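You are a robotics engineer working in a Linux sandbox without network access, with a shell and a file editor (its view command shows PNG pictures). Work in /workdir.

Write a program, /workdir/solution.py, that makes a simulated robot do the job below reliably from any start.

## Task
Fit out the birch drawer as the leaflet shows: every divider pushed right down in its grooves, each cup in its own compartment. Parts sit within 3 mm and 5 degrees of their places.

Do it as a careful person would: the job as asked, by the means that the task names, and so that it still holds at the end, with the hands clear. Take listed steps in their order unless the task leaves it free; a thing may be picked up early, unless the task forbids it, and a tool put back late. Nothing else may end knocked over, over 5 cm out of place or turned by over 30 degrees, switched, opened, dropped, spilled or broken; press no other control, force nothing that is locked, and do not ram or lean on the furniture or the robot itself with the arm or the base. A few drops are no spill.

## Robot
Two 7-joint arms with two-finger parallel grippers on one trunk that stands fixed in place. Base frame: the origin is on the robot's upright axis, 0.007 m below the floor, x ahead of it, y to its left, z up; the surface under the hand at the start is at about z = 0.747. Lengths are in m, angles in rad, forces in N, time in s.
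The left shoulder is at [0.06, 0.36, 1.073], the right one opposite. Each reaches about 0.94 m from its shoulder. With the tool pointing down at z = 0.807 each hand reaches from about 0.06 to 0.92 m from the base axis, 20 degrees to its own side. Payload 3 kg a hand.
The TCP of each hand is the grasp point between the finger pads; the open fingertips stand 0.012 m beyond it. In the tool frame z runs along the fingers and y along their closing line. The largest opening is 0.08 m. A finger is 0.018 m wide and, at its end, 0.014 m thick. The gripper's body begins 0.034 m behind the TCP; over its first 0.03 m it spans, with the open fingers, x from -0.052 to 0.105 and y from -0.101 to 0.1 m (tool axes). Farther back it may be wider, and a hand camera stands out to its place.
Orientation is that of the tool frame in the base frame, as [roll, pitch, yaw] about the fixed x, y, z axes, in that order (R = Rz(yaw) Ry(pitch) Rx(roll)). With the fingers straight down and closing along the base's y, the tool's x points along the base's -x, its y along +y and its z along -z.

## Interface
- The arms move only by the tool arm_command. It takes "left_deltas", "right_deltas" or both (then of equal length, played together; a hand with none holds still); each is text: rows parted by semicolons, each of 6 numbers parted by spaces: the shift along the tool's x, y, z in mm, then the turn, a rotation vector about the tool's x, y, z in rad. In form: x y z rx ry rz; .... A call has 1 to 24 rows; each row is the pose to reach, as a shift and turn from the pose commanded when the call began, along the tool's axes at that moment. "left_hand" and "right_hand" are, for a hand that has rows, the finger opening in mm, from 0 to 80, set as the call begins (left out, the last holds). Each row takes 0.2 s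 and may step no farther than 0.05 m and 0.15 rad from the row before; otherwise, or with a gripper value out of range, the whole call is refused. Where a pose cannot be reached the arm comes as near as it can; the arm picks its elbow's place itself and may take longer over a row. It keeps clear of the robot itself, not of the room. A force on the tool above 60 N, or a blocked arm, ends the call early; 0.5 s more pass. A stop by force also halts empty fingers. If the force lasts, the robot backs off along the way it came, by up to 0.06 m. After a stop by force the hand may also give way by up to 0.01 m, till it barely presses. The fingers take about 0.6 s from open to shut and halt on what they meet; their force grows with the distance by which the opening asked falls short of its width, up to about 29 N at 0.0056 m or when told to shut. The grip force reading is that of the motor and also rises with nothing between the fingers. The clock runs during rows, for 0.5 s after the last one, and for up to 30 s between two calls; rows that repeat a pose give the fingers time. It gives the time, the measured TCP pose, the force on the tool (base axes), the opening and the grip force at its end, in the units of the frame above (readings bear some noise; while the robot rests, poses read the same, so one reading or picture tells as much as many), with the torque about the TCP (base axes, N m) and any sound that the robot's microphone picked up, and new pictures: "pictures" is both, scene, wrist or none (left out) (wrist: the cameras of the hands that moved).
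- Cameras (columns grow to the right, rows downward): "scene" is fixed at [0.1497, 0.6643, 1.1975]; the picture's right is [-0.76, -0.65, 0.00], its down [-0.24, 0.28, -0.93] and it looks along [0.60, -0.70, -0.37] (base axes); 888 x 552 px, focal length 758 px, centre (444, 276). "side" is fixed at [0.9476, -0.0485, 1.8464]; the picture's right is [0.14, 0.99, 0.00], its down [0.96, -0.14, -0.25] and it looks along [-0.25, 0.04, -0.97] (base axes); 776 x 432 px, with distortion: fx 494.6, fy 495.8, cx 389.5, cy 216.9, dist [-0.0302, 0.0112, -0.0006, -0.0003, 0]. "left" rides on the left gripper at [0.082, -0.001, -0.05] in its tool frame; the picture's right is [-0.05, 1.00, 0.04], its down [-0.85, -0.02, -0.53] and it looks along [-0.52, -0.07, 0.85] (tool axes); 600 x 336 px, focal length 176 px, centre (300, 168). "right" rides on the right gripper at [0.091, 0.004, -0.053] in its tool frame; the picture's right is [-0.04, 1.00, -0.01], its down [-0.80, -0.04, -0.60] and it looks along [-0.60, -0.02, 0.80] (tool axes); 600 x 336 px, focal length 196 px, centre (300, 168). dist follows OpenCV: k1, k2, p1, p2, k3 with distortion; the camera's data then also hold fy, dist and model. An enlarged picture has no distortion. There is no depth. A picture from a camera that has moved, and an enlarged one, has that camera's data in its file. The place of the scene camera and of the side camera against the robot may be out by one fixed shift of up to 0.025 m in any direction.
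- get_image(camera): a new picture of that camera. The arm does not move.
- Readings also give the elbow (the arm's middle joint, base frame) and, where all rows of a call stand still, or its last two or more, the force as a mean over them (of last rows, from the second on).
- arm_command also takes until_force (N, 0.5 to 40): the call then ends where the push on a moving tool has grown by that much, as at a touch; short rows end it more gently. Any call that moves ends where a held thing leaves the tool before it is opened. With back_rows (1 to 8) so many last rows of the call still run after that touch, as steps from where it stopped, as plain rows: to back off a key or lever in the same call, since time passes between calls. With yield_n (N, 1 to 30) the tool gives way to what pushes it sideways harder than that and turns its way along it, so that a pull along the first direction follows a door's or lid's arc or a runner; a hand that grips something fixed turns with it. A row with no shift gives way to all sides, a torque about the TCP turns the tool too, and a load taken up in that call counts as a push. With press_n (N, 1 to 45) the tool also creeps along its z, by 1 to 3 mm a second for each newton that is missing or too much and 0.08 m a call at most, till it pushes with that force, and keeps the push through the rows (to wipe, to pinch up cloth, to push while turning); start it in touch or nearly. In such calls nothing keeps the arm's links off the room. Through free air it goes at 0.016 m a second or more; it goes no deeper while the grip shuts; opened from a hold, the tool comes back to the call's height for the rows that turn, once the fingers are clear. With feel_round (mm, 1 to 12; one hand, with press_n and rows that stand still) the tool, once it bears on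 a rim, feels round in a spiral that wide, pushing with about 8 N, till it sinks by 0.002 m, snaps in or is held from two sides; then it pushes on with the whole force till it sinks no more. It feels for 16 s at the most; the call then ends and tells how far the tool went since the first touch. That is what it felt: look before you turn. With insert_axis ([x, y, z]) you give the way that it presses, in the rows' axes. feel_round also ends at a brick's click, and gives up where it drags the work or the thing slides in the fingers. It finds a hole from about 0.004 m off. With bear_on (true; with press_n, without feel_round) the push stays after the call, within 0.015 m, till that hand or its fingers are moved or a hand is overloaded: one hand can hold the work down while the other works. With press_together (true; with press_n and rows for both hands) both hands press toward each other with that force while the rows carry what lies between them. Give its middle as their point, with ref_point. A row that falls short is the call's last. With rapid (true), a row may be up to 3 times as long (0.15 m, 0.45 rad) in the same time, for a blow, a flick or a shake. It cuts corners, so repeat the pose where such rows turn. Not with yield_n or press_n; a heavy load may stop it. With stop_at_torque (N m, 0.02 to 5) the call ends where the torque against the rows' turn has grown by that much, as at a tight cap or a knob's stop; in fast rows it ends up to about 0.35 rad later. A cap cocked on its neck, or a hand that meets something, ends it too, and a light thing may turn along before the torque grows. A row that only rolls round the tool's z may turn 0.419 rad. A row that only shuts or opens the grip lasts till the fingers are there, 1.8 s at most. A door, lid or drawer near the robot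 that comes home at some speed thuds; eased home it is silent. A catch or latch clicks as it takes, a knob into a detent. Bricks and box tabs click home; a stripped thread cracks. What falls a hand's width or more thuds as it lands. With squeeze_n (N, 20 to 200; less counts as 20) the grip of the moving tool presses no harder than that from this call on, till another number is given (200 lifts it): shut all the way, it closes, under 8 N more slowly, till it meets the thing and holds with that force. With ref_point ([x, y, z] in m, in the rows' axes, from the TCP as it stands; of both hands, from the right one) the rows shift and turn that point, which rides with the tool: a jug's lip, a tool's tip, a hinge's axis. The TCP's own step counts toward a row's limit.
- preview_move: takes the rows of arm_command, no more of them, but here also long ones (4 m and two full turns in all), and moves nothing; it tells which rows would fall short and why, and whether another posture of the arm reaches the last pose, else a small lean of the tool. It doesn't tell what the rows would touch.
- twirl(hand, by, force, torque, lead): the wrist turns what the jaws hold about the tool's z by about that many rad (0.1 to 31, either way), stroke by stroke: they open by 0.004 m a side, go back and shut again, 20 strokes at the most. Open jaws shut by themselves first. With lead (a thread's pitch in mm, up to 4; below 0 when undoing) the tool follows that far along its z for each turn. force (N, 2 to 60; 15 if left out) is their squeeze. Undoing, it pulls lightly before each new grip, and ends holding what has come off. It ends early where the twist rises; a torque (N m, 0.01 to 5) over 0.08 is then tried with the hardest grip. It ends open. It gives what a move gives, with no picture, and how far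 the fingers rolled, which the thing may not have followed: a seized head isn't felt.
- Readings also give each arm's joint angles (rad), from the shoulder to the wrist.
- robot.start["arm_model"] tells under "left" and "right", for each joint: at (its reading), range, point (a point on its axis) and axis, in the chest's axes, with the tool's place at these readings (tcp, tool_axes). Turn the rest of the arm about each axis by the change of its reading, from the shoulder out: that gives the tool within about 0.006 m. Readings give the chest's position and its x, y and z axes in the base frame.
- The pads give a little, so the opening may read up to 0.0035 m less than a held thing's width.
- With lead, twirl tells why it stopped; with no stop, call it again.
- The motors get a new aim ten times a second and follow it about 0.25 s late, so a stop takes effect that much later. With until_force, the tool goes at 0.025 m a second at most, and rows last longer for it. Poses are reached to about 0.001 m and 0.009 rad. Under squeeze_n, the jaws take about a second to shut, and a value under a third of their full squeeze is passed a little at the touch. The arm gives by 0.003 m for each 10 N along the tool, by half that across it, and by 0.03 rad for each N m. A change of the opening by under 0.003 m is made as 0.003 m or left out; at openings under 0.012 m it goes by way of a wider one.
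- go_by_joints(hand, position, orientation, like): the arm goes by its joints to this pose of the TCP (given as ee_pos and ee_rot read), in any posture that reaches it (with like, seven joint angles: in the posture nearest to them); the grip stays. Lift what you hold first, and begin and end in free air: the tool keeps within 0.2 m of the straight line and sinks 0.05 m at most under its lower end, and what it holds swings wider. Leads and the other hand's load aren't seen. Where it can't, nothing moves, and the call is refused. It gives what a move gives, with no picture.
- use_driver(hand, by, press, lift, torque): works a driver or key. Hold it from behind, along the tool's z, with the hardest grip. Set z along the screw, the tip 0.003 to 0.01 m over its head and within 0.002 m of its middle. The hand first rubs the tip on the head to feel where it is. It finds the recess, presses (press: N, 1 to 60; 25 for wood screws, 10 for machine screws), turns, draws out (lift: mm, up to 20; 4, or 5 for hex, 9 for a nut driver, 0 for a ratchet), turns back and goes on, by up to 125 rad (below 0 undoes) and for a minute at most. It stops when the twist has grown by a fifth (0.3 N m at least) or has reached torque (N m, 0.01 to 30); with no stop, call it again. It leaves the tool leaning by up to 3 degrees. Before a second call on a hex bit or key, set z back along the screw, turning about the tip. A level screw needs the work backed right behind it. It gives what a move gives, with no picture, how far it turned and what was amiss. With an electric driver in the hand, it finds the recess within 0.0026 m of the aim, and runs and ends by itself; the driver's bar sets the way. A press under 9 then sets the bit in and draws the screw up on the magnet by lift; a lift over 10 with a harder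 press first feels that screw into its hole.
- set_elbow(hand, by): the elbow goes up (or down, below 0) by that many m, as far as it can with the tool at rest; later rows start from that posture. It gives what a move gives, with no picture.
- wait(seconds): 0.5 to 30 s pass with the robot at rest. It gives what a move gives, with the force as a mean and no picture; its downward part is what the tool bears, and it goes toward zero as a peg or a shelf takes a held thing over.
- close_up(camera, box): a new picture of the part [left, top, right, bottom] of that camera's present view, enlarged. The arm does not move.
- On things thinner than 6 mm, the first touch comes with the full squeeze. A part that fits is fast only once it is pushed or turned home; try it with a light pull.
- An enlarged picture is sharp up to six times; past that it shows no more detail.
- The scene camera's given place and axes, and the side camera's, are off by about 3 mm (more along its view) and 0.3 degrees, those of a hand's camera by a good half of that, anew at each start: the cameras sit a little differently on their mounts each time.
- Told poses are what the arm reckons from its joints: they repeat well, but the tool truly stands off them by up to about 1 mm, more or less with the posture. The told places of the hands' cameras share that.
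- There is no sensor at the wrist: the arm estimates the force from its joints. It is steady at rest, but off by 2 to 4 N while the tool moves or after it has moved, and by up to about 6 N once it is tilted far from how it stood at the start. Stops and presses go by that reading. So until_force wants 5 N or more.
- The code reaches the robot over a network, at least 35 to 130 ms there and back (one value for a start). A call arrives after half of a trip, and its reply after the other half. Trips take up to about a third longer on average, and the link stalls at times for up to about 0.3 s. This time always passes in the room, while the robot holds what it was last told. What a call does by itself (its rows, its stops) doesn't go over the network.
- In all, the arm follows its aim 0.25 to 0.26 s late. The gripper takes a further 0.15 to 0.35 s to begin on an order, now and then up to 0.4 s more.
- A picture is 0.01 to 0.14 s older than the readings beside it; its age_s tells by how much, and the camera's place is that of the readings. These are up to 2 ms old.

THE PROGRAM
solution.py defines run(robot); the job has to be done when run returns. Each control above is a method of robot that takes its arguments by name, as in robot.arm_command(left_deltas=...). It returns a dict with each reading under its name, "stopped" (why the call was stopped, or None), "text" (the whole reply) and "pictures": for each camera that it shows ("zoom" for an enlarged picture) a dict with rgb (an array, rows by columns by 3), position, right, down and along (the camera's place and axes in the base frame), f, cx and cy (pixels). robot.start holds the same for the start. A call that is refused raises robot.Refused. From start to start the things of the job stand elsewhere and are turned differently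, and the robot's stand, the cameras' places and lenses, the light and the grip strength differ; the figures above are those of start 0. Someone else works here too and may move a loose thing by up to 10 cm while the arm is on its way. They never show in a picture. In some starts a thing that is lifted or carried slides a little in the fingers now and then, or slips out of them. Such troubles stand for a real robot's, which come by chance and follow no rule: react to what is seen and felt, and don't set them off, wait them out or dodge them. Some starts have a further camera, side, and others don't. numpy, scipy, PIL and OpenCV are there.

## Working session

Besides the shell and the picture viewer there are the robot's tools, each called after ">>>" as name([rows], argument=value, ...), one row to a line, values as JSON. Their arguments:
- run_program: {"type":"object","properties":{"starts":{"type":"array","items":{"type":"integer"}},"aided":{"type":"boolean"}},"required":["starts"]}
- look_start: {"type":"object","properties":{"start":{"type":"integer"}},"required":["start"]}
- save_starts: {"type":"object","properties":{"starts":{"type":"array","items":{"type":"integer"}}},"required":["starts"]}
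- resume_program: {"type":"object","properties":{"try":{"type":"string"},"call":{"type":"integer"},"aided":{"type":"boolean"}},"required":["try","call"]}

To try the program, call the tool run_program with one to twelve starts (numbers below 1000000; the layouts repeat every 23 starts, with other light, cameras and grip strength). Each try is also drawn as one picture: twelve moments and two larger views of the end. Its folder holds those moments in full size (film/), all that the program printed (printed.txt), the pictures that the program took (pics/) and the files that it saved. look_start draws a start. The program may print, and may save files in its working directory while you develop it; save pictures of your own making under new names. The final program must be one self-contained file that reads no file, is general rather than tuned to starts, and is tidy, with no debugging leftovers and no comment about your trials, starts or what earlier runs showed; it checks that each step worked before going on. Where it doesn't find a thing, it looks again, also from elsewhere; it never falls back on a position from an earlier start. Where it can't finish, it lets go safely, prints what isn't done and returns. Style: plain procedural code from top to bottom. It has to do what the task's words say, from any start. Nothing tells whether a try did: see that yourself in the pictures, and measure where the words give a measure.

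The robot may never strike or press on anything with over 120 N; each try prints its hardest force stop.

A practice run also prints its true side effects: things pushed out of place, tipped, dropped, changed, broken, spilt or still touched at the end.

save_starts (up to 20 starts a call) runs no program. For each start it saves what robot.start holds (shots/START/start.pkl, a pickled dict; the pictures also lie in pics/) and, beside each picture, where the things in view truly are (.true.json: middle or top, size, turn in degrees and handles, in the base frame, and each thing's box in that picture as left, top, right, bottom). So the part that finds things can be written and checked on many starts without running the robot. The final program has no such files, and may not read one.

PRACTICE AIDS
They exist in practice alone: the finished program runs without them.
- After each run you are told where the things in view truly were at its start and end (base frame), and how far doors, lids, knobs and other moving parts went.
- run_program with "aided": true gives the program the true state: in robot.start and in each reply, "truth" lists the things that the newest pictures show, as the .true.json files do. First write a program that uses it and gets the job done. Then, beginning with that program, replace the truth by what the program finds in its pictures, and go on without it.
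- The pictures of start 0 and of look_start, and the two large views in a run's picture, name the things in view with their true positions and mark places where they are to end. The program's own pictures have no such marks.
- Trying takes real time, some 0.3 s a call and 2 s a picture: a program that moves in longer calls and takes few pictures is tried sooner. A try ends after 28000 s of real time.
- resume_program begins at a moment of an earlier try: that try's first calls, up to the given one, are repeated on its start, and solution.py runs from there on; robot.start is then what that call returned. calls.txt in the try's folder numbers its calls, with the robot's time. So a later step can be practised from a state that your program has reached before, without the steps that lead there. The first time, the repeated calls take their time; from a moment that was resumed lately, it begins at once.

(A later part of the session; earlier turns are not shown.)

```bash
cd /workdir; cat src/30_look.py
```

```text
# ---------------------------------------------------------------- looking

def parked(hand):
    return pose([0.35, 0.34 * side_of(hand), 1.06], tool_axes(0))


def park(hand):
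    if norm(gap(S['aim'][hand], parked(hand))[0]) > 0.02:
        travel(hand, parked(hand), S['table'] + 0.18)


def snap(hand, points=None, most=4.0):
    """A view from a hand's camera, enlarged as far as the points, if any, allow."""
    camera = S['camera'][hand]
    size, zoom = camera['size'], 1.0
    if points is not None:
        pixels = np.clip(project(dict(camera, eye=tool(hand) @ camera['mount']), points), 0, size)
        low, high = pixels.min(0), pixels.max(0)
        zoom = min(most, *(size / (high - low + 1)))
    if zoom < 1.1:
        picture = S['robot'].get_image(camera=hand)['pictures'][hand]
    else:
        corner = np.clip((low + high - size / zoom) / 2, 0, size - size / zoom)
        picture = S['robot'].close_up(camera=hand, box=np.r_[corner, corner + size / zoom].tolist())['pictures']['zoom']
    T = eye_of(picture) @ inv(camera['told'])
    image = picture['rgb'].astype(np.float32)
    return {'image': image, 'smooth': cv2.GaussianBlur(image, (0, 0), 0.6), 'field': edge_field(image),
            'unclaimed': np.ones(image.shape[:2], np.float32), 'hand': hand,
            'f': picture['f'], 'centre': np.array([picture['cx'], picture['cy']]),
            'eye': T @ camera['mount'], 'tool': T, 'blinds': [(T, hand_boxes(opening(hand)))]}


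def viewpoint(hand, target, yaw, tilt, distance):
    """The tool pose at which the camera faces along yaw and sees the target at that tilt from plumb."""
    axes = tool_axes(yaw, max(0.44 - tilt, -0.4))
    eye = target + distance * turn(UP * yaw) @ [-np.sin(tilt), 0, np.cos(tilt)]
    return pose(eye - axes @ S['camera'][hand]['mount'][:3, 3], axes)


def look(hand, target, yaw, tilt, distance):
    """Aims the camera at the target, as near to that tilt as the arm allows."""
    park(other(hand))
    for lean in np.arange(tilt, 1.0, 0.05):
        goal = viewpoint(hand, target, yaw, lean, distance)
        if reaches(hand, goal, 0.70):
            return travel(hand, goal, S['table'] + 0.18, rest=3)
    return False


def watch(hand, T):
    """Brings the idle hand to where it sees the face of a board at T, from its own side of the table."""
    options = []
    for yaw in -side_of(hand) * np.radians(np.arange(30, 151, 5)):
        goal = viewpoint(hand, np.r_[T[:2, 3], S['table'] + 0.08], yaw, 1.15, 0.35)
        if reaches(hand, goal, 0.69) and goal[0, 3] < 0.8 and overhang(carry(goal, hand_points(hand, 0.08))) < 0.07:
            options.append((abs(np.cos(yaw - yaw_of(T))) ** 2 + 0.1 * abs(yaw), goal))
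    need(options, 'the idle hand cannot look on')
    travel(hand, min(options, key=lambda option: option[0])[1], S['table'] + 0.18, width=0.08, rest=3)


def calibrate(hand):
    """Finds how the camera truly sits on the hand, from the edges of the fingers."""
    told, fits = S['camera'][hand]['told'], []
    for y in (0.3, 0.2, 0.36):
        travel(hand, pose([0.45, y * side_of(hand), 0.97], tool_axes(0, 0.7)), 0.97, rest=3, width=0.08)
        view = dict(snap(hand, tool(hand)[None, :3, 3], 2.2), blinds=[])
        edges = FINGER_EDGES + [0, opening(hand) / 2, 0]
        fingers = np.concatenate([edges, edges * [1, -1, 1]]), np.zeros((1, 2, 3))
        for depth in np.arange(-10, 11) / 1000:
            T = best_shift([view], *fingers, view['tool'], (lattice([0.007, 0.007, 0], 0.0003) + UP * depth) @ told[:3, :3].T)[1]
            T, _, share = fit_edges([view], *fingers, T, [0.002] * 3 + [0.0023] * 3 + [0], reach=2.0)
            fits.append((share, inv(T) @ view['eye']))
        share, S['camera'][hand]['mount'] = max(fits + [(0.5, told)], key=lambda fit: fit[0])
        if share > 0.8:
            break
    return share


def corners(kind, T, margin=0.0):
    boxes = shape(kind)[1]
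    low, high = boxes[:, 0].min(0) - [margin, margin, 0], boxes[:, 1].max(0) + [margin, margin, 0]
    return carry(T, np.stack(np.meshgrid(*zip(low, high)), -1).reshape(-1, 3))


def outline(kind, scale=None):
    """The edges round the top of a standing thing."""
    edges = shape(kind, scale)[0]
    if kind in LENGTH:
        x, y, z = edges.max((0, 1))
        return ring(rectangle(x, y), z)
    return edges[(edges[..., 2] > edges[..., 2].max() - 1e-6).all(1)]


def find_drawer():
    """Finds the drawer, and with it the table's height and the scale of the kit."""
    for hand, y in (('left', 0.0), ('right', -0.1), ('left', 0.25), ('right', -0.3)):
        look(hand, [0.66, y, S['table'] + DRAWER_HEIGHT], -0.3 * side_of(hand), 0.3, 0.42)
        wide = snap(hand)
        yaws = np.radians(np.arange(-36, 37, 2))
        score, x, y, yaw, scale = max(
            detect([wide], outline('drawer', s), S['table'] + DRAWER_HEIGHT * s, (0.64, y), (0.2, 0.35), yaws, 0.004)[0] + (s,)
            for s in np.arange(0.88, 1.13, 0.02))
        if score < 0.35:
            continue
        T, growth, _ = fit_edges([wide], *shape('drawer', scale), upright(x, y, S['table'], yaw), [0.01, 0.01, 0, 0, 0, 0.05, 0.03])
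        S['scale'] = scale = scale * growth
        look(hand, carry(T, [-0.02, 0, DRAWER_HEIGHT]), -0.3 * side_of(hand), 0.3, 0.18)
        views = [snap(hand)]
        # One view leaves the distance open: a nearer one picks it along that view's rays.
        eye, trials = wide['eye'][:3, 3], []
        for k in np.arange(0.92, 1.08, 0.003):
            placed = pose(eye + (T[:3, 3] - eye) * k, T[:3, :3])
            trials.append(best_shift(views, *shape('drawer', scale * k), placed, lattice([0.002, 0.002, 0], 0.001)) + (scale * k,))
        _, T, scale = max(trials, key=lambda trial: trial[0])
        T, growth, share = fit_edges(views + [wide], *shape('drawer', scale), T, [0.01, 0.01, 0.01, 0, 0, 0.05, 0.03])
        if share > 0.5:
            # The grooves in the side walls tell which way round it stands.
            edges, boxes = shape('drawer', scale * growth)
            grooves = edges[(abs(edges[:, 0, 0]) < 0.1 * scale) & (np.ptp(edges[..., 2], axis=1) > 0.01)]
            T = max((T, T @ upright(0, 0, 0, np.pi)), key=lambda T: best_shift(views, grooves, boxes, T, lattice([0.002, 0.002, 0], 0.0005))[0])
            S.update(drawer={'kind': 'drawer', 'T': T}, home=T[:3, 3], scale=scale * growth, table=T[2, 3])
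            return wide
    raise Stuck('the drawer was not found')


def find_leaflet(views):
    soft = [softened(view, view['f'] / 150) for view in views]
    trials, fits = [], []
    for yaw in np.radians(np.arange(-30, 31, 1.5)):
        T = upright(*S['drawer']['T'][:3, 3] + [0.3, 0, LEAFLET_FOOT], yaw) @ pose(np.zeros(3), turn([0, LEAFLET_LEAN, 0]))
        trials.append(best_shift(soft, *shape('leaflet'), T, lattice([0.14, 0.22, 0], 0.004) @ T[:3, :3]))
    for _, T in sorted(trials, key=lambda trial: -trial[0])[:6]:
        for reach in (6.0, 4.0):
            T, _, share = fit_edges(views, *shape('leaflet'), T, [0.01, 0.01, 0.01, 0.02, 0, 0.02, 0], reach)
        fits.append((share, T))
    S['leaflet'] = {'kind': 'leaflet', 'T': max(fits, key=lambda fit: fit[0])[1]}
    log('leaflet %.2f' % max(fit[0] for fit in fits), S['leaflet']['T'][:3, 3] * 1000, np.degrees(yaw_of(S['leaflet']['T'])))


def nearest_views(views, T, count=6):
    """The views that have this place nearest to their middle."""
    return sorted(views, key=lambda view: norm(carry(inv(view['eye']), T[:3, 3]) * [0.7, 1, 0.4]))[:count]


def colours_at(view, points, solids):
    pixels = project(view, points)
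    u, v = np.rint(pixels[in_frame(view, pixels) & ~hidden(view, points, solids)]).astype(int).T
    return view['smooth'][v, u]


def learn_colours(views):
    """Notes the colours of the tops and of the sides of the parts as they stand."""
    floor = carry(S['drawer']['T'], lattice([0.08, 0.15, 0], 0.01) + UP * 0.008)
    for hand in HANDS:
        S['camera'][hand]['tint'] = np.median(np.concatenate([colours_at(view, floor, []) for view in views if view['hand'] == hand]), 0)
    for thing in loose():
        points, normals = skin(thing['kind'], 1000)
        for face, inset in ((normals[:, 2] > 0.5, [1, 0.6, 1]), ((normals[:, 2] < 0.5) & (points[:, 2] > RACK_TOP), 1)):
            cells = []
            for view in views:
                eye = carry(inv(thing['T']), view['eye'][:3, 3])
                facing = points[face & (normals @ eye > 0.35 * norm(eye))] * inset
                cells.extend(hues(view, colours_at(view, carry(thing['T'], facing), solids_but(None))))
            if len(cells) > 30:
                S['hues'].setdefault(thing['kind'], []).append(np.array(cells))


def weigh_colours(views):
    """Works out how typical each colour is of each kind of part in these views: 0 at best, falling with the odds."""
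    def density(cells):
        return gaussian_filter(np.bincount(cells, minlength=np.prod(HUES)).reshape(HUES) / len(cells), [1.1, 1.1, 0.7]).ravel()

    usual = density(np.concatenate([hues(view, view['smooth'][::3, ::3]).ravel() for view in views]))
    for kind, samples in S['hues'].items():
        odds = [np.log(density(cells) / (usual + 1e-6) + 1e-6) for cells in samples]
        S['typical'][kind] = np.clip(np.max([each - np.median(each[cells]) for each, cells in zip(odds, samples)], 0), -6, 0)


def blueness(views, T):
    rim = carry(T, outline('cup')[:, 0].reshape(2, -1, 3).mean(0))
    colour = np.median(np.concatenate([colours_at(view, rim, []) for view in nearest_views(views, T, 3)] + [np.ones((1, 3))]), 0)
    return (colour[2] - colour[0]) / colour.sum()


def name_cups(views):
    cups = [thing for thing in loose() if thing['kind'] == 'cup']
    colours = [blueness(views, cup['T']) for cup in cups]
    free = [name for name in BLUENESS if all(thing['name'] != name for thing in fitted())]
    names = min(permutations(free, len(cups)), key=lambda names: norm([BLUENESS[name] - colour for name, colour in zip(names, colours)]))
    log('   colours', np.array(colours), names)
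    for cup, name in zip(cups, names):
        cup['name'] = name


def missing(kind):
    return COUNT[kind] - sum(thing['kind'] == kind for thing in S['things'])


def claim(views, thing):
    """Strikes a known thing's edges out of the views."""
    for view in views:
        points = visible_marks(view, shape(thing['kind'])[0], thing['T'], [solid(thing)], 1.5)[0]
        u, v = np.rint(project(view, carry(thing['T'], points))).astype(int).T
        keep = np.ones_like(view['unclaimed'])
        keep[v, u] = 0
        view['unclaimed'] *= cv2.erode(keep, np.ones((3, 3), np.uint8))
        view['field'] *= view['unclaimed'][..., None]


def refit(views, kind, T, play, solids):
    """Fits a thing that may have shifted and turned on what it rests on. Gives pose and the share of edges found."""
    steep = np.minimum(abs(T[2, :3]), 1)
    give = np.r_[play * np.sqrt(1 - steep ** 2), 0.04 * steep * [1, 1, kind != 'cup'], 0]
    return fit_edges(nearest_views(views, T), *shape(kind), T, give, solids=solids)[::2]


def stands(T):
    return T[2, 2] > 0.99


def standing_poses(views, kind):
    top, floor = outline(kind), S['table'] + RACK_FLOOR * S['scale'] * (kind != 'cup')
    yaws = [0] if kind == 'cup' else np.arange(0, np.pi, 0.0045 / LENGTH[kind])
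    places = detect(views, top, floor + top[0, 0, 2], (0.66, S['drawer']['T'][1, 3]), (0.4, 0.66), yaws, 0.002, 24, solids_but(None))
    return [refit(views, kind, upright(x, y, floor, yaw), 0.002, solids_but(None))[0] for _, x, y, yaw in places]


def laid_down(kind):
    """A thing's pose as it lies on its side, about the middle of its underside."""
    _, y, z = shape(kind)[0].max((0, 1))
    return pose([0, z / 2, y], turn([np.pi / 2, 0, 0]))


def flipped(kind, T, axis):
    middle = pose(UP * shape(kind)[0][..., 2].max() / 2)
    return T @ middle @ pose(np.zeros(3), turn(np.eye(3)[axis] * np.pi)) @ inv(middle)


def merits(views, points, normals, marks, poses):
    """For each of many poses of a thing: how well its skin covers the stray colour, how well its marks
    lie on the stray edges, and how well it keeps out of the known things."""
    planes = np.c_[normals, -(normals * points).sum(1)].T
    skin_points, edge_points = (np.c_[group, np.ones(len(group))].T for group in (points, marks))
    colour = edges = 0
    for view in views:
        seen_at, eyes = (inv(view['eye']) @ poses)[:, :3], inv(poses) @ view['eye'][:, 3]
        areas = np.maximum(eyes @ planes, 0) / cdist(eyes[:, :3], points) ** 3
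        colour += (areas * read_chart(view, 'stray colour', seen_at @ skin_points)).mean(1)
        edges += read_chart(view, 'stray edges', seen_at @ edge_points).mean(1)
    outside = distances((poses[:, :3] @ skin_points[:, ::3]).swapaxes(1, 2).reshape(-1, 3), solids_but(None), 0) > -0.001
    return np.c_[colour, edges, outside.reshape(len(poses), -1).mean(1)]


def tumble(views, kind, spot, weights, random):
    """A random search about a spot, from coarse to fine, for the pose with the most merit."""
    (points, normals), edges = skin(kind), shape(kind)[0]
    lengths = np.cumsum(norm(edges[:, 1] - edges[:, 0], axis=1))
    marks = along_edges(edges, np.diff(np.rint(200 * lengths / lengths[-1]), prepend=0).astype(int))[0]
    middle = pose(UP * points[:, 2].max() / 2)
    turning = np.minimum(0.025 / norm((points - middle[:3, 3])[:, None] * (1 - np.eye(3)), axis=2).max(0), 0.7)
    angles = random.uniform(-1, 1, (1200, 3)) * [np.pi, 2 * turning[1], np.pi]
    poses = pose(random.normal(spot, [0.003, 0.003, 0.01], (1200, 3)), Rotation.from_euler('ZYX', angles).as_matrix()) @ inv(middle)
    for spread in 0.75 ** np.arange(13):
        poses[:, 2, 3] = np.maximum(poses[:, 2, 3], S['table'] - (poses[:, 2, :3] @ points.T).min(1))
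        best = poses[np.argsort(-merits(views, points, normals, marks, poses) @ weights)[:10]]
        shifts, spins = random.normal(0, spread, (2, 200, 3))
        poses = best[np.arange(200) % 10] @ middle @ pose(shifts * (0.008 + np.ptp(points, axis=0) / 8), turn(spins * turning)) @ inv(middle)
    return best[0]


def chart_strays(view, kind, tolerance):
    """Charts the edges, and the patches of a part's colour, that no known thing accounts for."""
    if 'depth' not in view:
        view['depth'] = depth_map(view, solids_but(None))
        view['known'] = cv2.dilate(np.uint8(view['depth'] < depth_map(dict(view, blinds=[]), [solid(S['drawer'])])), None)
    gain = np.clip(1 + S['typical'][kind][hues(view, view['smooth'][::2, ::2])] / tolerance, -1, 1 - view['known'])
    view['stray colour'] = cv2.GaussianBlur(gain, (0, 0), 0.7)
    view['stray edges'] = np.subtract(*(cv2.GaussianBlur(norm(view['field'], axis=2), (0, 0), blur)[::2, ::2] for blur in (1.5, 6)))


def fallen_poses(views, kind):
    """Poses of a part, in any attitude, that would account for stray colour and edges."""
    spots = lattice([0.4, 0.66, 0.04], 0.008) + [0.66, S['drawer']['T'][1, 3], S['table'] + 0.045]
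    swing, poses = 0.002 / shape(kind)[0][..., 0].max(), []
    for tolerance in (1.0, 2.5):
        votes = 0
        for view in views:
            chart_strays(view, kind, tolerance)
            votes += read_chart(view, 'stray colour', carry(inv(view['eye']), spots).T)
        for weight in (3, 20, 100) * 9:
            spot = spots[votes.argmax()]
            votes *= np.minimum(0.85 + 2 * norm(spots - spot, axis=1), 1) * (spots != spot).any(1)
            T = tumble(nearest_views(views, pose(spot), 8), kind, spot, [1, weight, 100], S['random'])
            T = T if T[2, 2] > 0 else flipped(kind, T, 0)
            T = T if T[2, 1] > 0 else flipped(kind, T, 2)
            give = [0.002] * 3 + [0.05, swing, swing * (kind != 'cup'), 0]
            poses.append(fit_edges(nearest_views(views, T), *shape(kind), T, give, solids=solids_but(None))[0])
    return poses


def hollowness(views, T):
    """How well the views bear out that a cup at T is open at its upper end."""
    inner, total = outline('cup')[48:], 0
    for view in nearest_views(views, T, 10):
        points, directions = visible_marks(view, inner, T, solids_but(None) + [(T, shape('cup')[1])])
        if len(points):
            total += (agreement(view, T, points, directions) - 0.2).sum()
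    return total


def evidence(views, kind, T):
    """How well its colour and the unclaimed edges, both along it and across, bear out a thing at T."""
    edges, boxes = shape(kind)
    core, solids = carry(T, box_points(boxes * [0.8, 0.5, 0.5], 0.004) + UP * 0.01), solids_but(None) + [(T, boxes)]
    if clearance(core, solids[:-1]) < 0 or core[:, 0].mean() < NEAREST - 0.06:
        return 0
    totals, counts, likeness = np.zeros(2), np.full(2, 30.0), [0]
    for view in nearest_views(views, T):
        points, directions = visible_marks(view, edges, T, solids)
        if len(points):
            lengthwise = abs(directions[:, 0]) > 0.707
            totals += np.bincount(lengthwise, agreement(view, T, points, directions), 2)
            counts += np.bincount(lengthwise, minlength=2)
        if kind in S['typical']:
            likeness.extend(S['typical'][kind][hues(view, colours_at(view, carry(T, skin(kind)[0]), solids))])
    return np.sqrt(np.maximum(totals / counts, 0).prod()) * np.interp(np.mean(likeness), [-5, -0.5], [0, 1])


def adopt(views, kind, poses, least):
    """Adds the best borne out of these poses to the known things."""
    trials = [(np.inf, T) for T in poses]
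    while trials and missing(kind):
        bound, T = trials.pop()
        score = evidence(views, kind, T)
        if score >= bound:
            if kind == 'cup':
                log('   hollow', hollowness(views, T), hollowness(views, flipped(kind, T, 0)))
                T = max(T, flipped(kind, T, 0), key=lambda T: hollowness(views, T))
            S['things'].append({'kind': kind, 'T': T, 'name': kind})
            claim(views, S['things'][-1])
            log('   found', kind, '%.2f' % score, T[:3, 3] * 1000, '%.0f' % np.degrees(yaw_of(T)), '%.0f' % np.degrees(np.arccos(min(T[2, 2], 1))), off(S['things'][-1]))
        elif score > least:
            trials = sorted(trials + [(score, T)], key=lambda trial: trial[0])


def look_down(targets):
    views = []
    for x, y in targets:
        hand = HANDS[int(y < S['drawer']['T'][1, 3] / 2)]
        target = np.array([x, y, S['table'] + 0.05])
        look(hand, target, 0, 0.1, 0.26)
        views.append(snap(hand, [target], 1.5))
    return views


def move_drawer_to(T):
    S['drawer']['T'] = T
    for thing in fitted():
        thing['T'] = T @ thing['place']


def follow_drawer(views):
    T, top = S['drawer']['T'], outline('drawer')
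    yaws = yaw_of(T) + np.radians(np.arange(-30, 31, 1))
    _, x, y, yaw = detect(views, top, S['table'] + top[0, 0, 2], T[:2, 3], (0.15, 0.15), yaws, 0.003)[0]
    T, _, share = fit_edges(views, *shape('drawer'), upright(x, y, S['table'], yaw), [0.005, 0.005, 0, 0, 0, 0.03, 0], reach=4.0)
    log('   follow', mm(S['drawer']['T'], T), '%.2f' % share)
    move_drawer_to(T)


def look_round(spots):
    middle, before = S['home'][:2], S['drawer']['T'][:3, 3]
    views = look_down([middle + (x, side * y) for side in (1, -1) for x, y in spots] + [middle + (spots[1][0], 0.54)])
    follow_drawer(views)
    if norm(S['drawer']['T'][:3, 3] - before) > 0.025:
        S['home'] = S['home'] + S['drawer']['T'][:3, 3] - before
    return views


def survey(wide=None):
    """Looks all over the table for the parts that are not fitted yet; for those that do not stand where they
    should, it looks a second time from elsewhere. The first survey is given a wide view."""
    before, S['things'] = loose(), fitted()
    views = look_round([(-0.17, 0.11), (0.02, 0.11), (0.2, 0.11), (0.2, 0.36), (0.02, 0.36), (-0.15, 0.33)])
    if wide:
        find_leaflet([wide] + views)
    for thing in others(None):
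        claim(views, thing)
    known = {kind: [refit(views, kind, thing['T'], 0.002, solids_but(None))[0] for thing in before if thing['kind'] == kind] for kind in COUNT}
    for kind in COUNT:
        poses = standing_poses(views, kind) if wide else known[kind]
        adopt(views, kind, filter(stands, poses), 0.22)
    if wide:
        learn_colours(views)
    weigh_colours(views)
    if any(map(missing, COUNT)):
        more = look_round([(-0.26, 0.04), (-0.06, 0.02), (0.14, 0.02), (0.12, 0.24), (0.1, 0.42), (-0.07, 0.42), (-0.07, 0.24), (-0.26, 0.24)])
        for thing in others(None):
            claim(more, thing)
        views += more
        for kind in filter(missing, COUNT):
            poses = fallen_poses(views, kind) if kind in S['typical'] else []
            adopt(views, kind, known[kind] + poses + (standing_poses(views, kind) if kind == 'cup' or not poses else []), 0.18)
    name_cups(views)
    mark_ground()
```

```bash
cd /workdir; cat src/40_plan.py
```

```text
# ---------------------------------------------------------------- planning

def box_points(boxes, spacing=0.011):
    points = []
    for low, high in boxes:
        axes = [np.linspace(a, b, int(np.ceil((b - a) / spacing)) + 1) for a, b in zip(low, high)]
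        points.append(np.stack(np.meshgrid(*axes), -1).reshape(-1, 3))
    return np.concatenate(points)


def hand_points(hand, width):
    """Points all over the parts of the hand and its camera that could meet something."""
    body = [[[-0.018, -0.101, -0.032], [0.018, 0.101, -0.032]], [[-0.029, -0.103, -0.056], [0.029, 0.103, -0.056]],
            [[-0.053, -0.016, -0.08], [-0.032, 0.016, -0.043]]]
    body += [[[-0.02, y, -0.095], [0.02, y, -0.04]] for y in (-0.104, 0.104)]
    camera = carry(S['camera'][hand]['mount'], box_points([[[-0.015, -0.015, -0.028], [0.015, 0.015, 0]]]))
    return np.concatenate([box_points(body), box_points(finger_boxes(width)), camera])


def distances(points, solids, most):
    """How far each point keeps from the solids, up to `most`; below 0 inside them."""
    least = np.full(len(points), float(most))
    for T, boxes in solids:
        local, (low, high) = T[:3, :3].T @ points.T + inv(T)[:3, 3:], boxes.transpose(1, 2, 0)[..., None]
        near = np.maximum(low.min(1) - local, local - high.max(1)).max(0) < most
        local = local.compress(near, 1)[:, None]
        least[near] = np.minimum(least[near], np.maximum(low - local, local - high).max(0).min(0))
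    return least


def clearance(points, solids, most=None):
    """How far the points keep from the solids: up to `most` or else their height over the table."""
    return distances(points, solids, most or points[:, 2].min() - S['table']).min()


def mark_ground():
    """Widens the ground known to be free of walls to all that lies between the robot and the kit."""
    points = [corners(thing['kind'], thing['T']) for thing in S['things'] + [S['drawer']]]
    points += [[S['shoulder'][hand] + [0, 0.05 * side_of(hand), 0] for hand in HANDS]]
    S['ground'] = np.concatenate([S['ground']] + points)
    S['border'] = ConvexHull(S['ground'][:, :2]).equations


def overhang(points):
    return (points[:, :2] @ S['border'][:, :2].T + S['border'][:, 2]).max()


def fitted():
    return [thing for thing in S['things'] if 'place' in thing]


def loose():
    return [thing for thing in S['things'] if 'place' not in thing]


def others(thing):
    return [S['drawer'], S['leaflet']] + [each for each in S['things'] if each is not thing]


def solids_but(thing):
    return [solid(each) for each in others(thing)]


def choices(*values):
    return [grid.ravel() for grid in np.meshgrid(*values)]


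def both_ways(values):
    return np.union1d(values, np.negative(values))


def tip_depth(pitch):
    """How far the fingertips' lowest corner lies under the TCP."""
    return 0.0105 * np.cos(pitch) + 0.009 * abs(np.sin(pitch))


# A set of grips is: their costs, the width between the pads, the tool in the thing's axes
# as the fingers shut, and the tool in these axes once the thing hangs free between the pads.

def edge_grips(kind, depths=(0.01, 0.005, 0.001), rolled=True):
    """Grips on a board's faces, over its upper edge."""
    rolls = np.arange(17) / 20 if kind == 'rail' else np.arange(5) / 10
    offset, depth, yaw, pitch, roll = choices(both_ways(GRIP_OFFSETS[kind]), depths, [0, np.pi], np.arange(-9, 10) / 10, both_ways(rolls * rolled))
    at = np.c_[offset * S['scale'] * np.cos(yaw), np.zeros(len(yaw)), HEIGHT * S['scale'] - depth]
    cost = 50 * abs(offset + 0.002) + 4 * abs(pitch) + 15 * abs(roll) + 30 * np.maximum(abs(roll) - 0.4, 0) + (0.01 - depth) ** 2 * 25000
    return cost, THICK * S['scale'], pose(at, tool_axes(yaw, pitch, roll)), pose(at, tool_axes(yaw, pitch))


def flat_grips(kind, plain=False):
    """Grips on the long edges of a lying board; the cheapest leave room for the other hand."""
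    ways = ([0.007], both_ways([0, 0.3, 0.6]), [0]) if plain else ([0.007, 0.005, 0.0035], np.arange(-8, 9) / 10, both_ways([0, 0.1, 0.2]))
    offset, yaw, depth, pitch, roll = choices(both_ways(GRIP_OFFSETS[kind][:5]), [0, np.pi], *ways)
    height = (THICK - HEIGHT / 2 * abs(roll)) * S['scale'] - depth + tip_depth(pitch)
    at = np.c_[offset * S['scale'] * np.cos(yaw), np.zeros(len(yaw)), height]
    cost = 50 * abs(offset - (0.022 if kind == 'short' else 0.058)) + 4 * abs(pitch - (0.7 if kind == 'short' else 0))
    cost += 15 * abs(roll) + 1200 * (0.007 - depth)
    return cost, HEIGHT * S['scale'], *(inv(laid_down(kind)) @ pose(at, tool_axes(yaw, pitch, lean)) for lean in (roll, 0))


def rim_grips(most):
    """Grips on a cup's wall, pitched by no more than `most`."""
    angle, yaw, pitch = choices(np.radians(np.arange(0, 360, 15)), [-np.pi / 2, np.pi / 2], both_ways(np.arange(0, most + 0.01, 0.1)))
    at = np.c_[np.c_[np.cos(angle), np.sin(angle)] * (CUP_RADIUS - CUP_WALL / 2), np.full(len(angle), CUP_HEIGHT - 0.002)]
    grip = pose(at * S['scale'], tool_axes(angle + yaw, pitch))
    return 4 * abs(pitch), CUP_WALL + 0.001, grip, grip


def body_grips():
    """Grips round the outside of a cup, from above, from the side and from below."""
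    yaw, pitch = choices(np.radians(np.arange(0, 360, 15)), np.arange(-24, 25) / 10)
    height = np.interp(abs(pitch), [1.0, np.pi - 1.0], [CUP_HEIGHT - 0.013, 0.013]) * S['scale']
    grip = pose(height[:, None] * UP, tool_axes(yaw, pitch)) @ pose(-0.003 * UP)
    return 2 * abs(pitch), 2 * CUP_RADIUS * S['scale'], grip, grip


def end_grips():
    """Grips on the rim and the bottom of a lying cup."""
    angle, yaw = choices(np.radians(np.arange(0, 360, 10)), [0, np.pi])
    grip = pose(np.zeros((len(angle), 3)), turn(angle[:, None] * UP)) @ inv(laid_down('cup'))
    grip = grip @ pose(np.tile(UP * 1.7 * CUP_RADIUS * S['scale'], (len(yaw), 1)), tool_axes(yaw))
    return np.zeros(len(yaw)), CUP_HEIGHT * S['scale'], grip, grip


def alike(thing, goal):
    """The poses in which a thing looks as it does at the goal; the long rail is swung round only high in the air."""
    poses = [goal @ upright(0, 0, 0, angle) for angle in np.radians(np.arange(0, 360, 15 if thing['kind'] == 'cup' else 180))]
    free = thing['kind'] != 'rail' or thing['T'][2, 3] > carrying_height()
    return [T for T in poses if free or T[:3, 0] @ thing['T'][:3, 0] >= 0]


def strain(hand, T):
    """A cost for a stretched arm, a wound-up or bent-back wrist and a steeply leaning tool; endless out of reach."""
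    _, distance, roll = posture(hand, T)
    excess = np.maximum([distance - 0.68, abs(roll - ROLL_MIDDLE[hand]) - 2.3, -0.1 - bend(hand, T), T[..., 2, 2] + 0.7], 0)
    return np.where(reaches(hand, T), 0.2 * abs(roll) + np.tensordot([30, 2, 20, 10], excess, 1), np.inf)


def crowding(hand, T):
    return np.where(norm(T[..., :2, 3] - parked(other(hand))[:2, 3], axis=-1) < 0.28, np.inf, 0)


def best_plan(thing, grips, goals, limit, T=None):
    """The cheapest way, under the limit, to take a thing (as if it were at T) and to bring it to one of the goals,
    unless these are None. None if there is no way."""
    kind, around = thing['kind'], solids_but(thing)
    ends = np.reshape([end for goal in goals or [] for end in alike(thing, goal)], (-1, 4, 4))
    costs, span, closings, holds = grips
    starts, best = (thing['T'] if T is None else T) @ closings, None
    for hand in HANDS:
        leaving = hand_points(hand, span + LEAVING_PLAY[kind])
        cost = costs + strain(hand, starts) / 2 + crowding(hand, starts)
        for failed in S['failed']:
            cost += 6 * ((norm(starts[:, :3, 3] - failed[:3, 3], axis=1) < 0.011) & (starts[:, :3, 0] @ failed[:3, 0] > 0.9))
        for i in np.argsort(cost):
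            if cost[i] >= limit:
                break
            stops = ends @ holds[i]
            ending = np.where(reaches(hand, stops, STRETCH - 0.02), strain(hand, stops) + crowding(hand, stops), np.inf)
            if goals is not None and cost[i] + ending.min(initial=np.inf) >= limit:
                continue
            width = min(span + TAKING_PLAY[kind] + 0.025 * norm(gap(closings[i], holds[i])[1]) * (span < 0.02), 0.08)
            points = carry(starts[i], hand_points(hand, width))
            if points[:, 2].min() < S['table'] + 0.001 or clearance(points, around, 0.01) < 0.002:
                continue
            beginning = cost[i] + 100 * max(overhang(points) - 0.05, 0) * (kind in ('cup', 'short'))
            plan = {'hand': hand, 'span': span, 'width': width, 'grip': closings[i], 'hold': holds[i]}
            if goals is None and beginning < limit:
                limit, best = beginning, dict(plan, cost=beginning)
            for k in np.argsort(ending):
                if beginning + ending[k] < limit and clearance(carry(stops[k], leaving), around) > 0.0025:
                    limit, best = beginning + ending[k], dict(plan, goal=ends[k], cost=beginning + ending[k])
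    return best


def rest_places(thing, lying=False):
    """Free places on the table, in front of the drawer, where a thing can be stood or laid and taken afresh."""
    farthest = min(corners('drawer', S['drawer']['T'])[:, 0].min() - (0.115 if lying else 0.06), 0.47)
    spots = [upright(max(x, NEAREST), y, S['table'], np.pi / 2) for y in (0, 0.08, -0.08, 0.16, -0.16, 0.24, -0.24) for x in (farthest, 0.36)]
    points = box_points(shape(thing['kind'])[1])
    spots = [T for T in spots if clearance(carry(T, points), solids_but(thing), 0.05) > 0.04]
    return [T @ upright(0, 0, 0, yaw) @ laid_down(thing['kind']) for T in spots for yaw in (0, np.pi)] if lying else spots


def resting_costs(hand, places, grip):
    places = np.reshape(places, (-1, 4, 4))
    return strain(hand, places @ grip) + crowding(hand, places @ grip) + 8 * abs(places[:, 1, 3])


def passing(giver, thing):
    """How the other hand can take over a board that is held flat: the board's pose in the air,
    its pose in the giver's hand, and the taker's grip. None if there is no room for both hands."""
    kind, taker = thing['kind'], other(giver)
    yaw, roll, y = choices(np.radians(np.arange(0, 360, 15)), [0.6, 0.8, 1.0], [-0.08, 0, 0.08])
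    airs = pose(np.c_[0 * y + 0.52, y, 0 * y + S['table'] + 0.21], Rotation.from_euler('ZX', np.c_[yaw, roll]).as_matrix())
    costs, span, grips, _ = edge_grips(kind, [0.01], False)
    places = [T @ upright(0, 0, 0, yaw) for T in rest_places(thing) for yaw in (0, np.pi)]
    costs += [resting_costs(taker, places, grip).min(initial=np.inf) for grip in grips]
    widths = {giver: thing['span'] + LEAVING_PLAY[kind], taker: span + 0.016}
    points = {hand: hand_points(hand, widths[hand]) for hand in HANDS}
    least, best = np.inf, None
    for held in (thing['held'], flipped(kind, thing['held'], 1)):
        for cost, grip in zip(costs, grips):
            tools = {giver: inv(held), taker: grip}
            room = min(clearance(carry(tools[hand], points[hand]), [(tools[other(hand)], hand_boxes(widths[other(hand)]))], 0.05) for hand in HANDS)
            if room < 0.006:
                continue
            apart = abs(carry(tools[giver], -0.07 * UP)[0] - carry(grip, -0.07 * UP)[0])
            total = cost / 2 - 50 * min(room, 0.025) - 60 * min(apart, 0.11) - 0.5 * airs[:, :3, 0] @ (tool(giver) @ held)[:3, 0]
            for hand in HANDS:
                T = airs @ tools[hand]
                arm, _, wound = posture(hand, T)
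                crossing = 0.12 - side_of(hand) * (arm + S['shoulder'][hand])[:, 1]
                total += strain(hand, T) + 0.5 * abs(wound - ROLL_MIDDLE[hand]) + np.maximum(0.35 - bend(hand, T), 0) * 5 + np.maximum(crossing, 0) * 30
            if total.min() < least:
                least, best = total.min(), (airs[total.argmin()], held, grip)
    return best


def leaflet():
    """The leaflet's steps: name, kind and place in the drawer's axes."""
    steps = [('rail', 'rail', RAIL_X, 0, np.pi / 2)]
    steps += [('grooved divider', 'grooved', GROOVED_X, COLUMN * k, 0) for k in (1.5, 0.5, -0.5, -1.5)]
    steps += [('back divider', 'short', BACK_X, COLUMN * k, 0) for k in (1.5, 0.5, -0.5)]
    steps += [('cross divider', 'short', GROOVED_X + ROW * row, COLUMN * k, np.pi / 2) for row, k in ((0, 2), (1, 1), (-1, -1), (0, -2))]
    steps += [(name, 'cup', BACK_X, COLUMN * k, 0) for name, k in (('white cup', 2), ('blue cup', 1), ('red cup', 0))]
    return [(name, kind, upright(*np.array([x, y, FLOOR]) * S['scale'], yaw)) for name, kind, x, y, yaw in steps]
```

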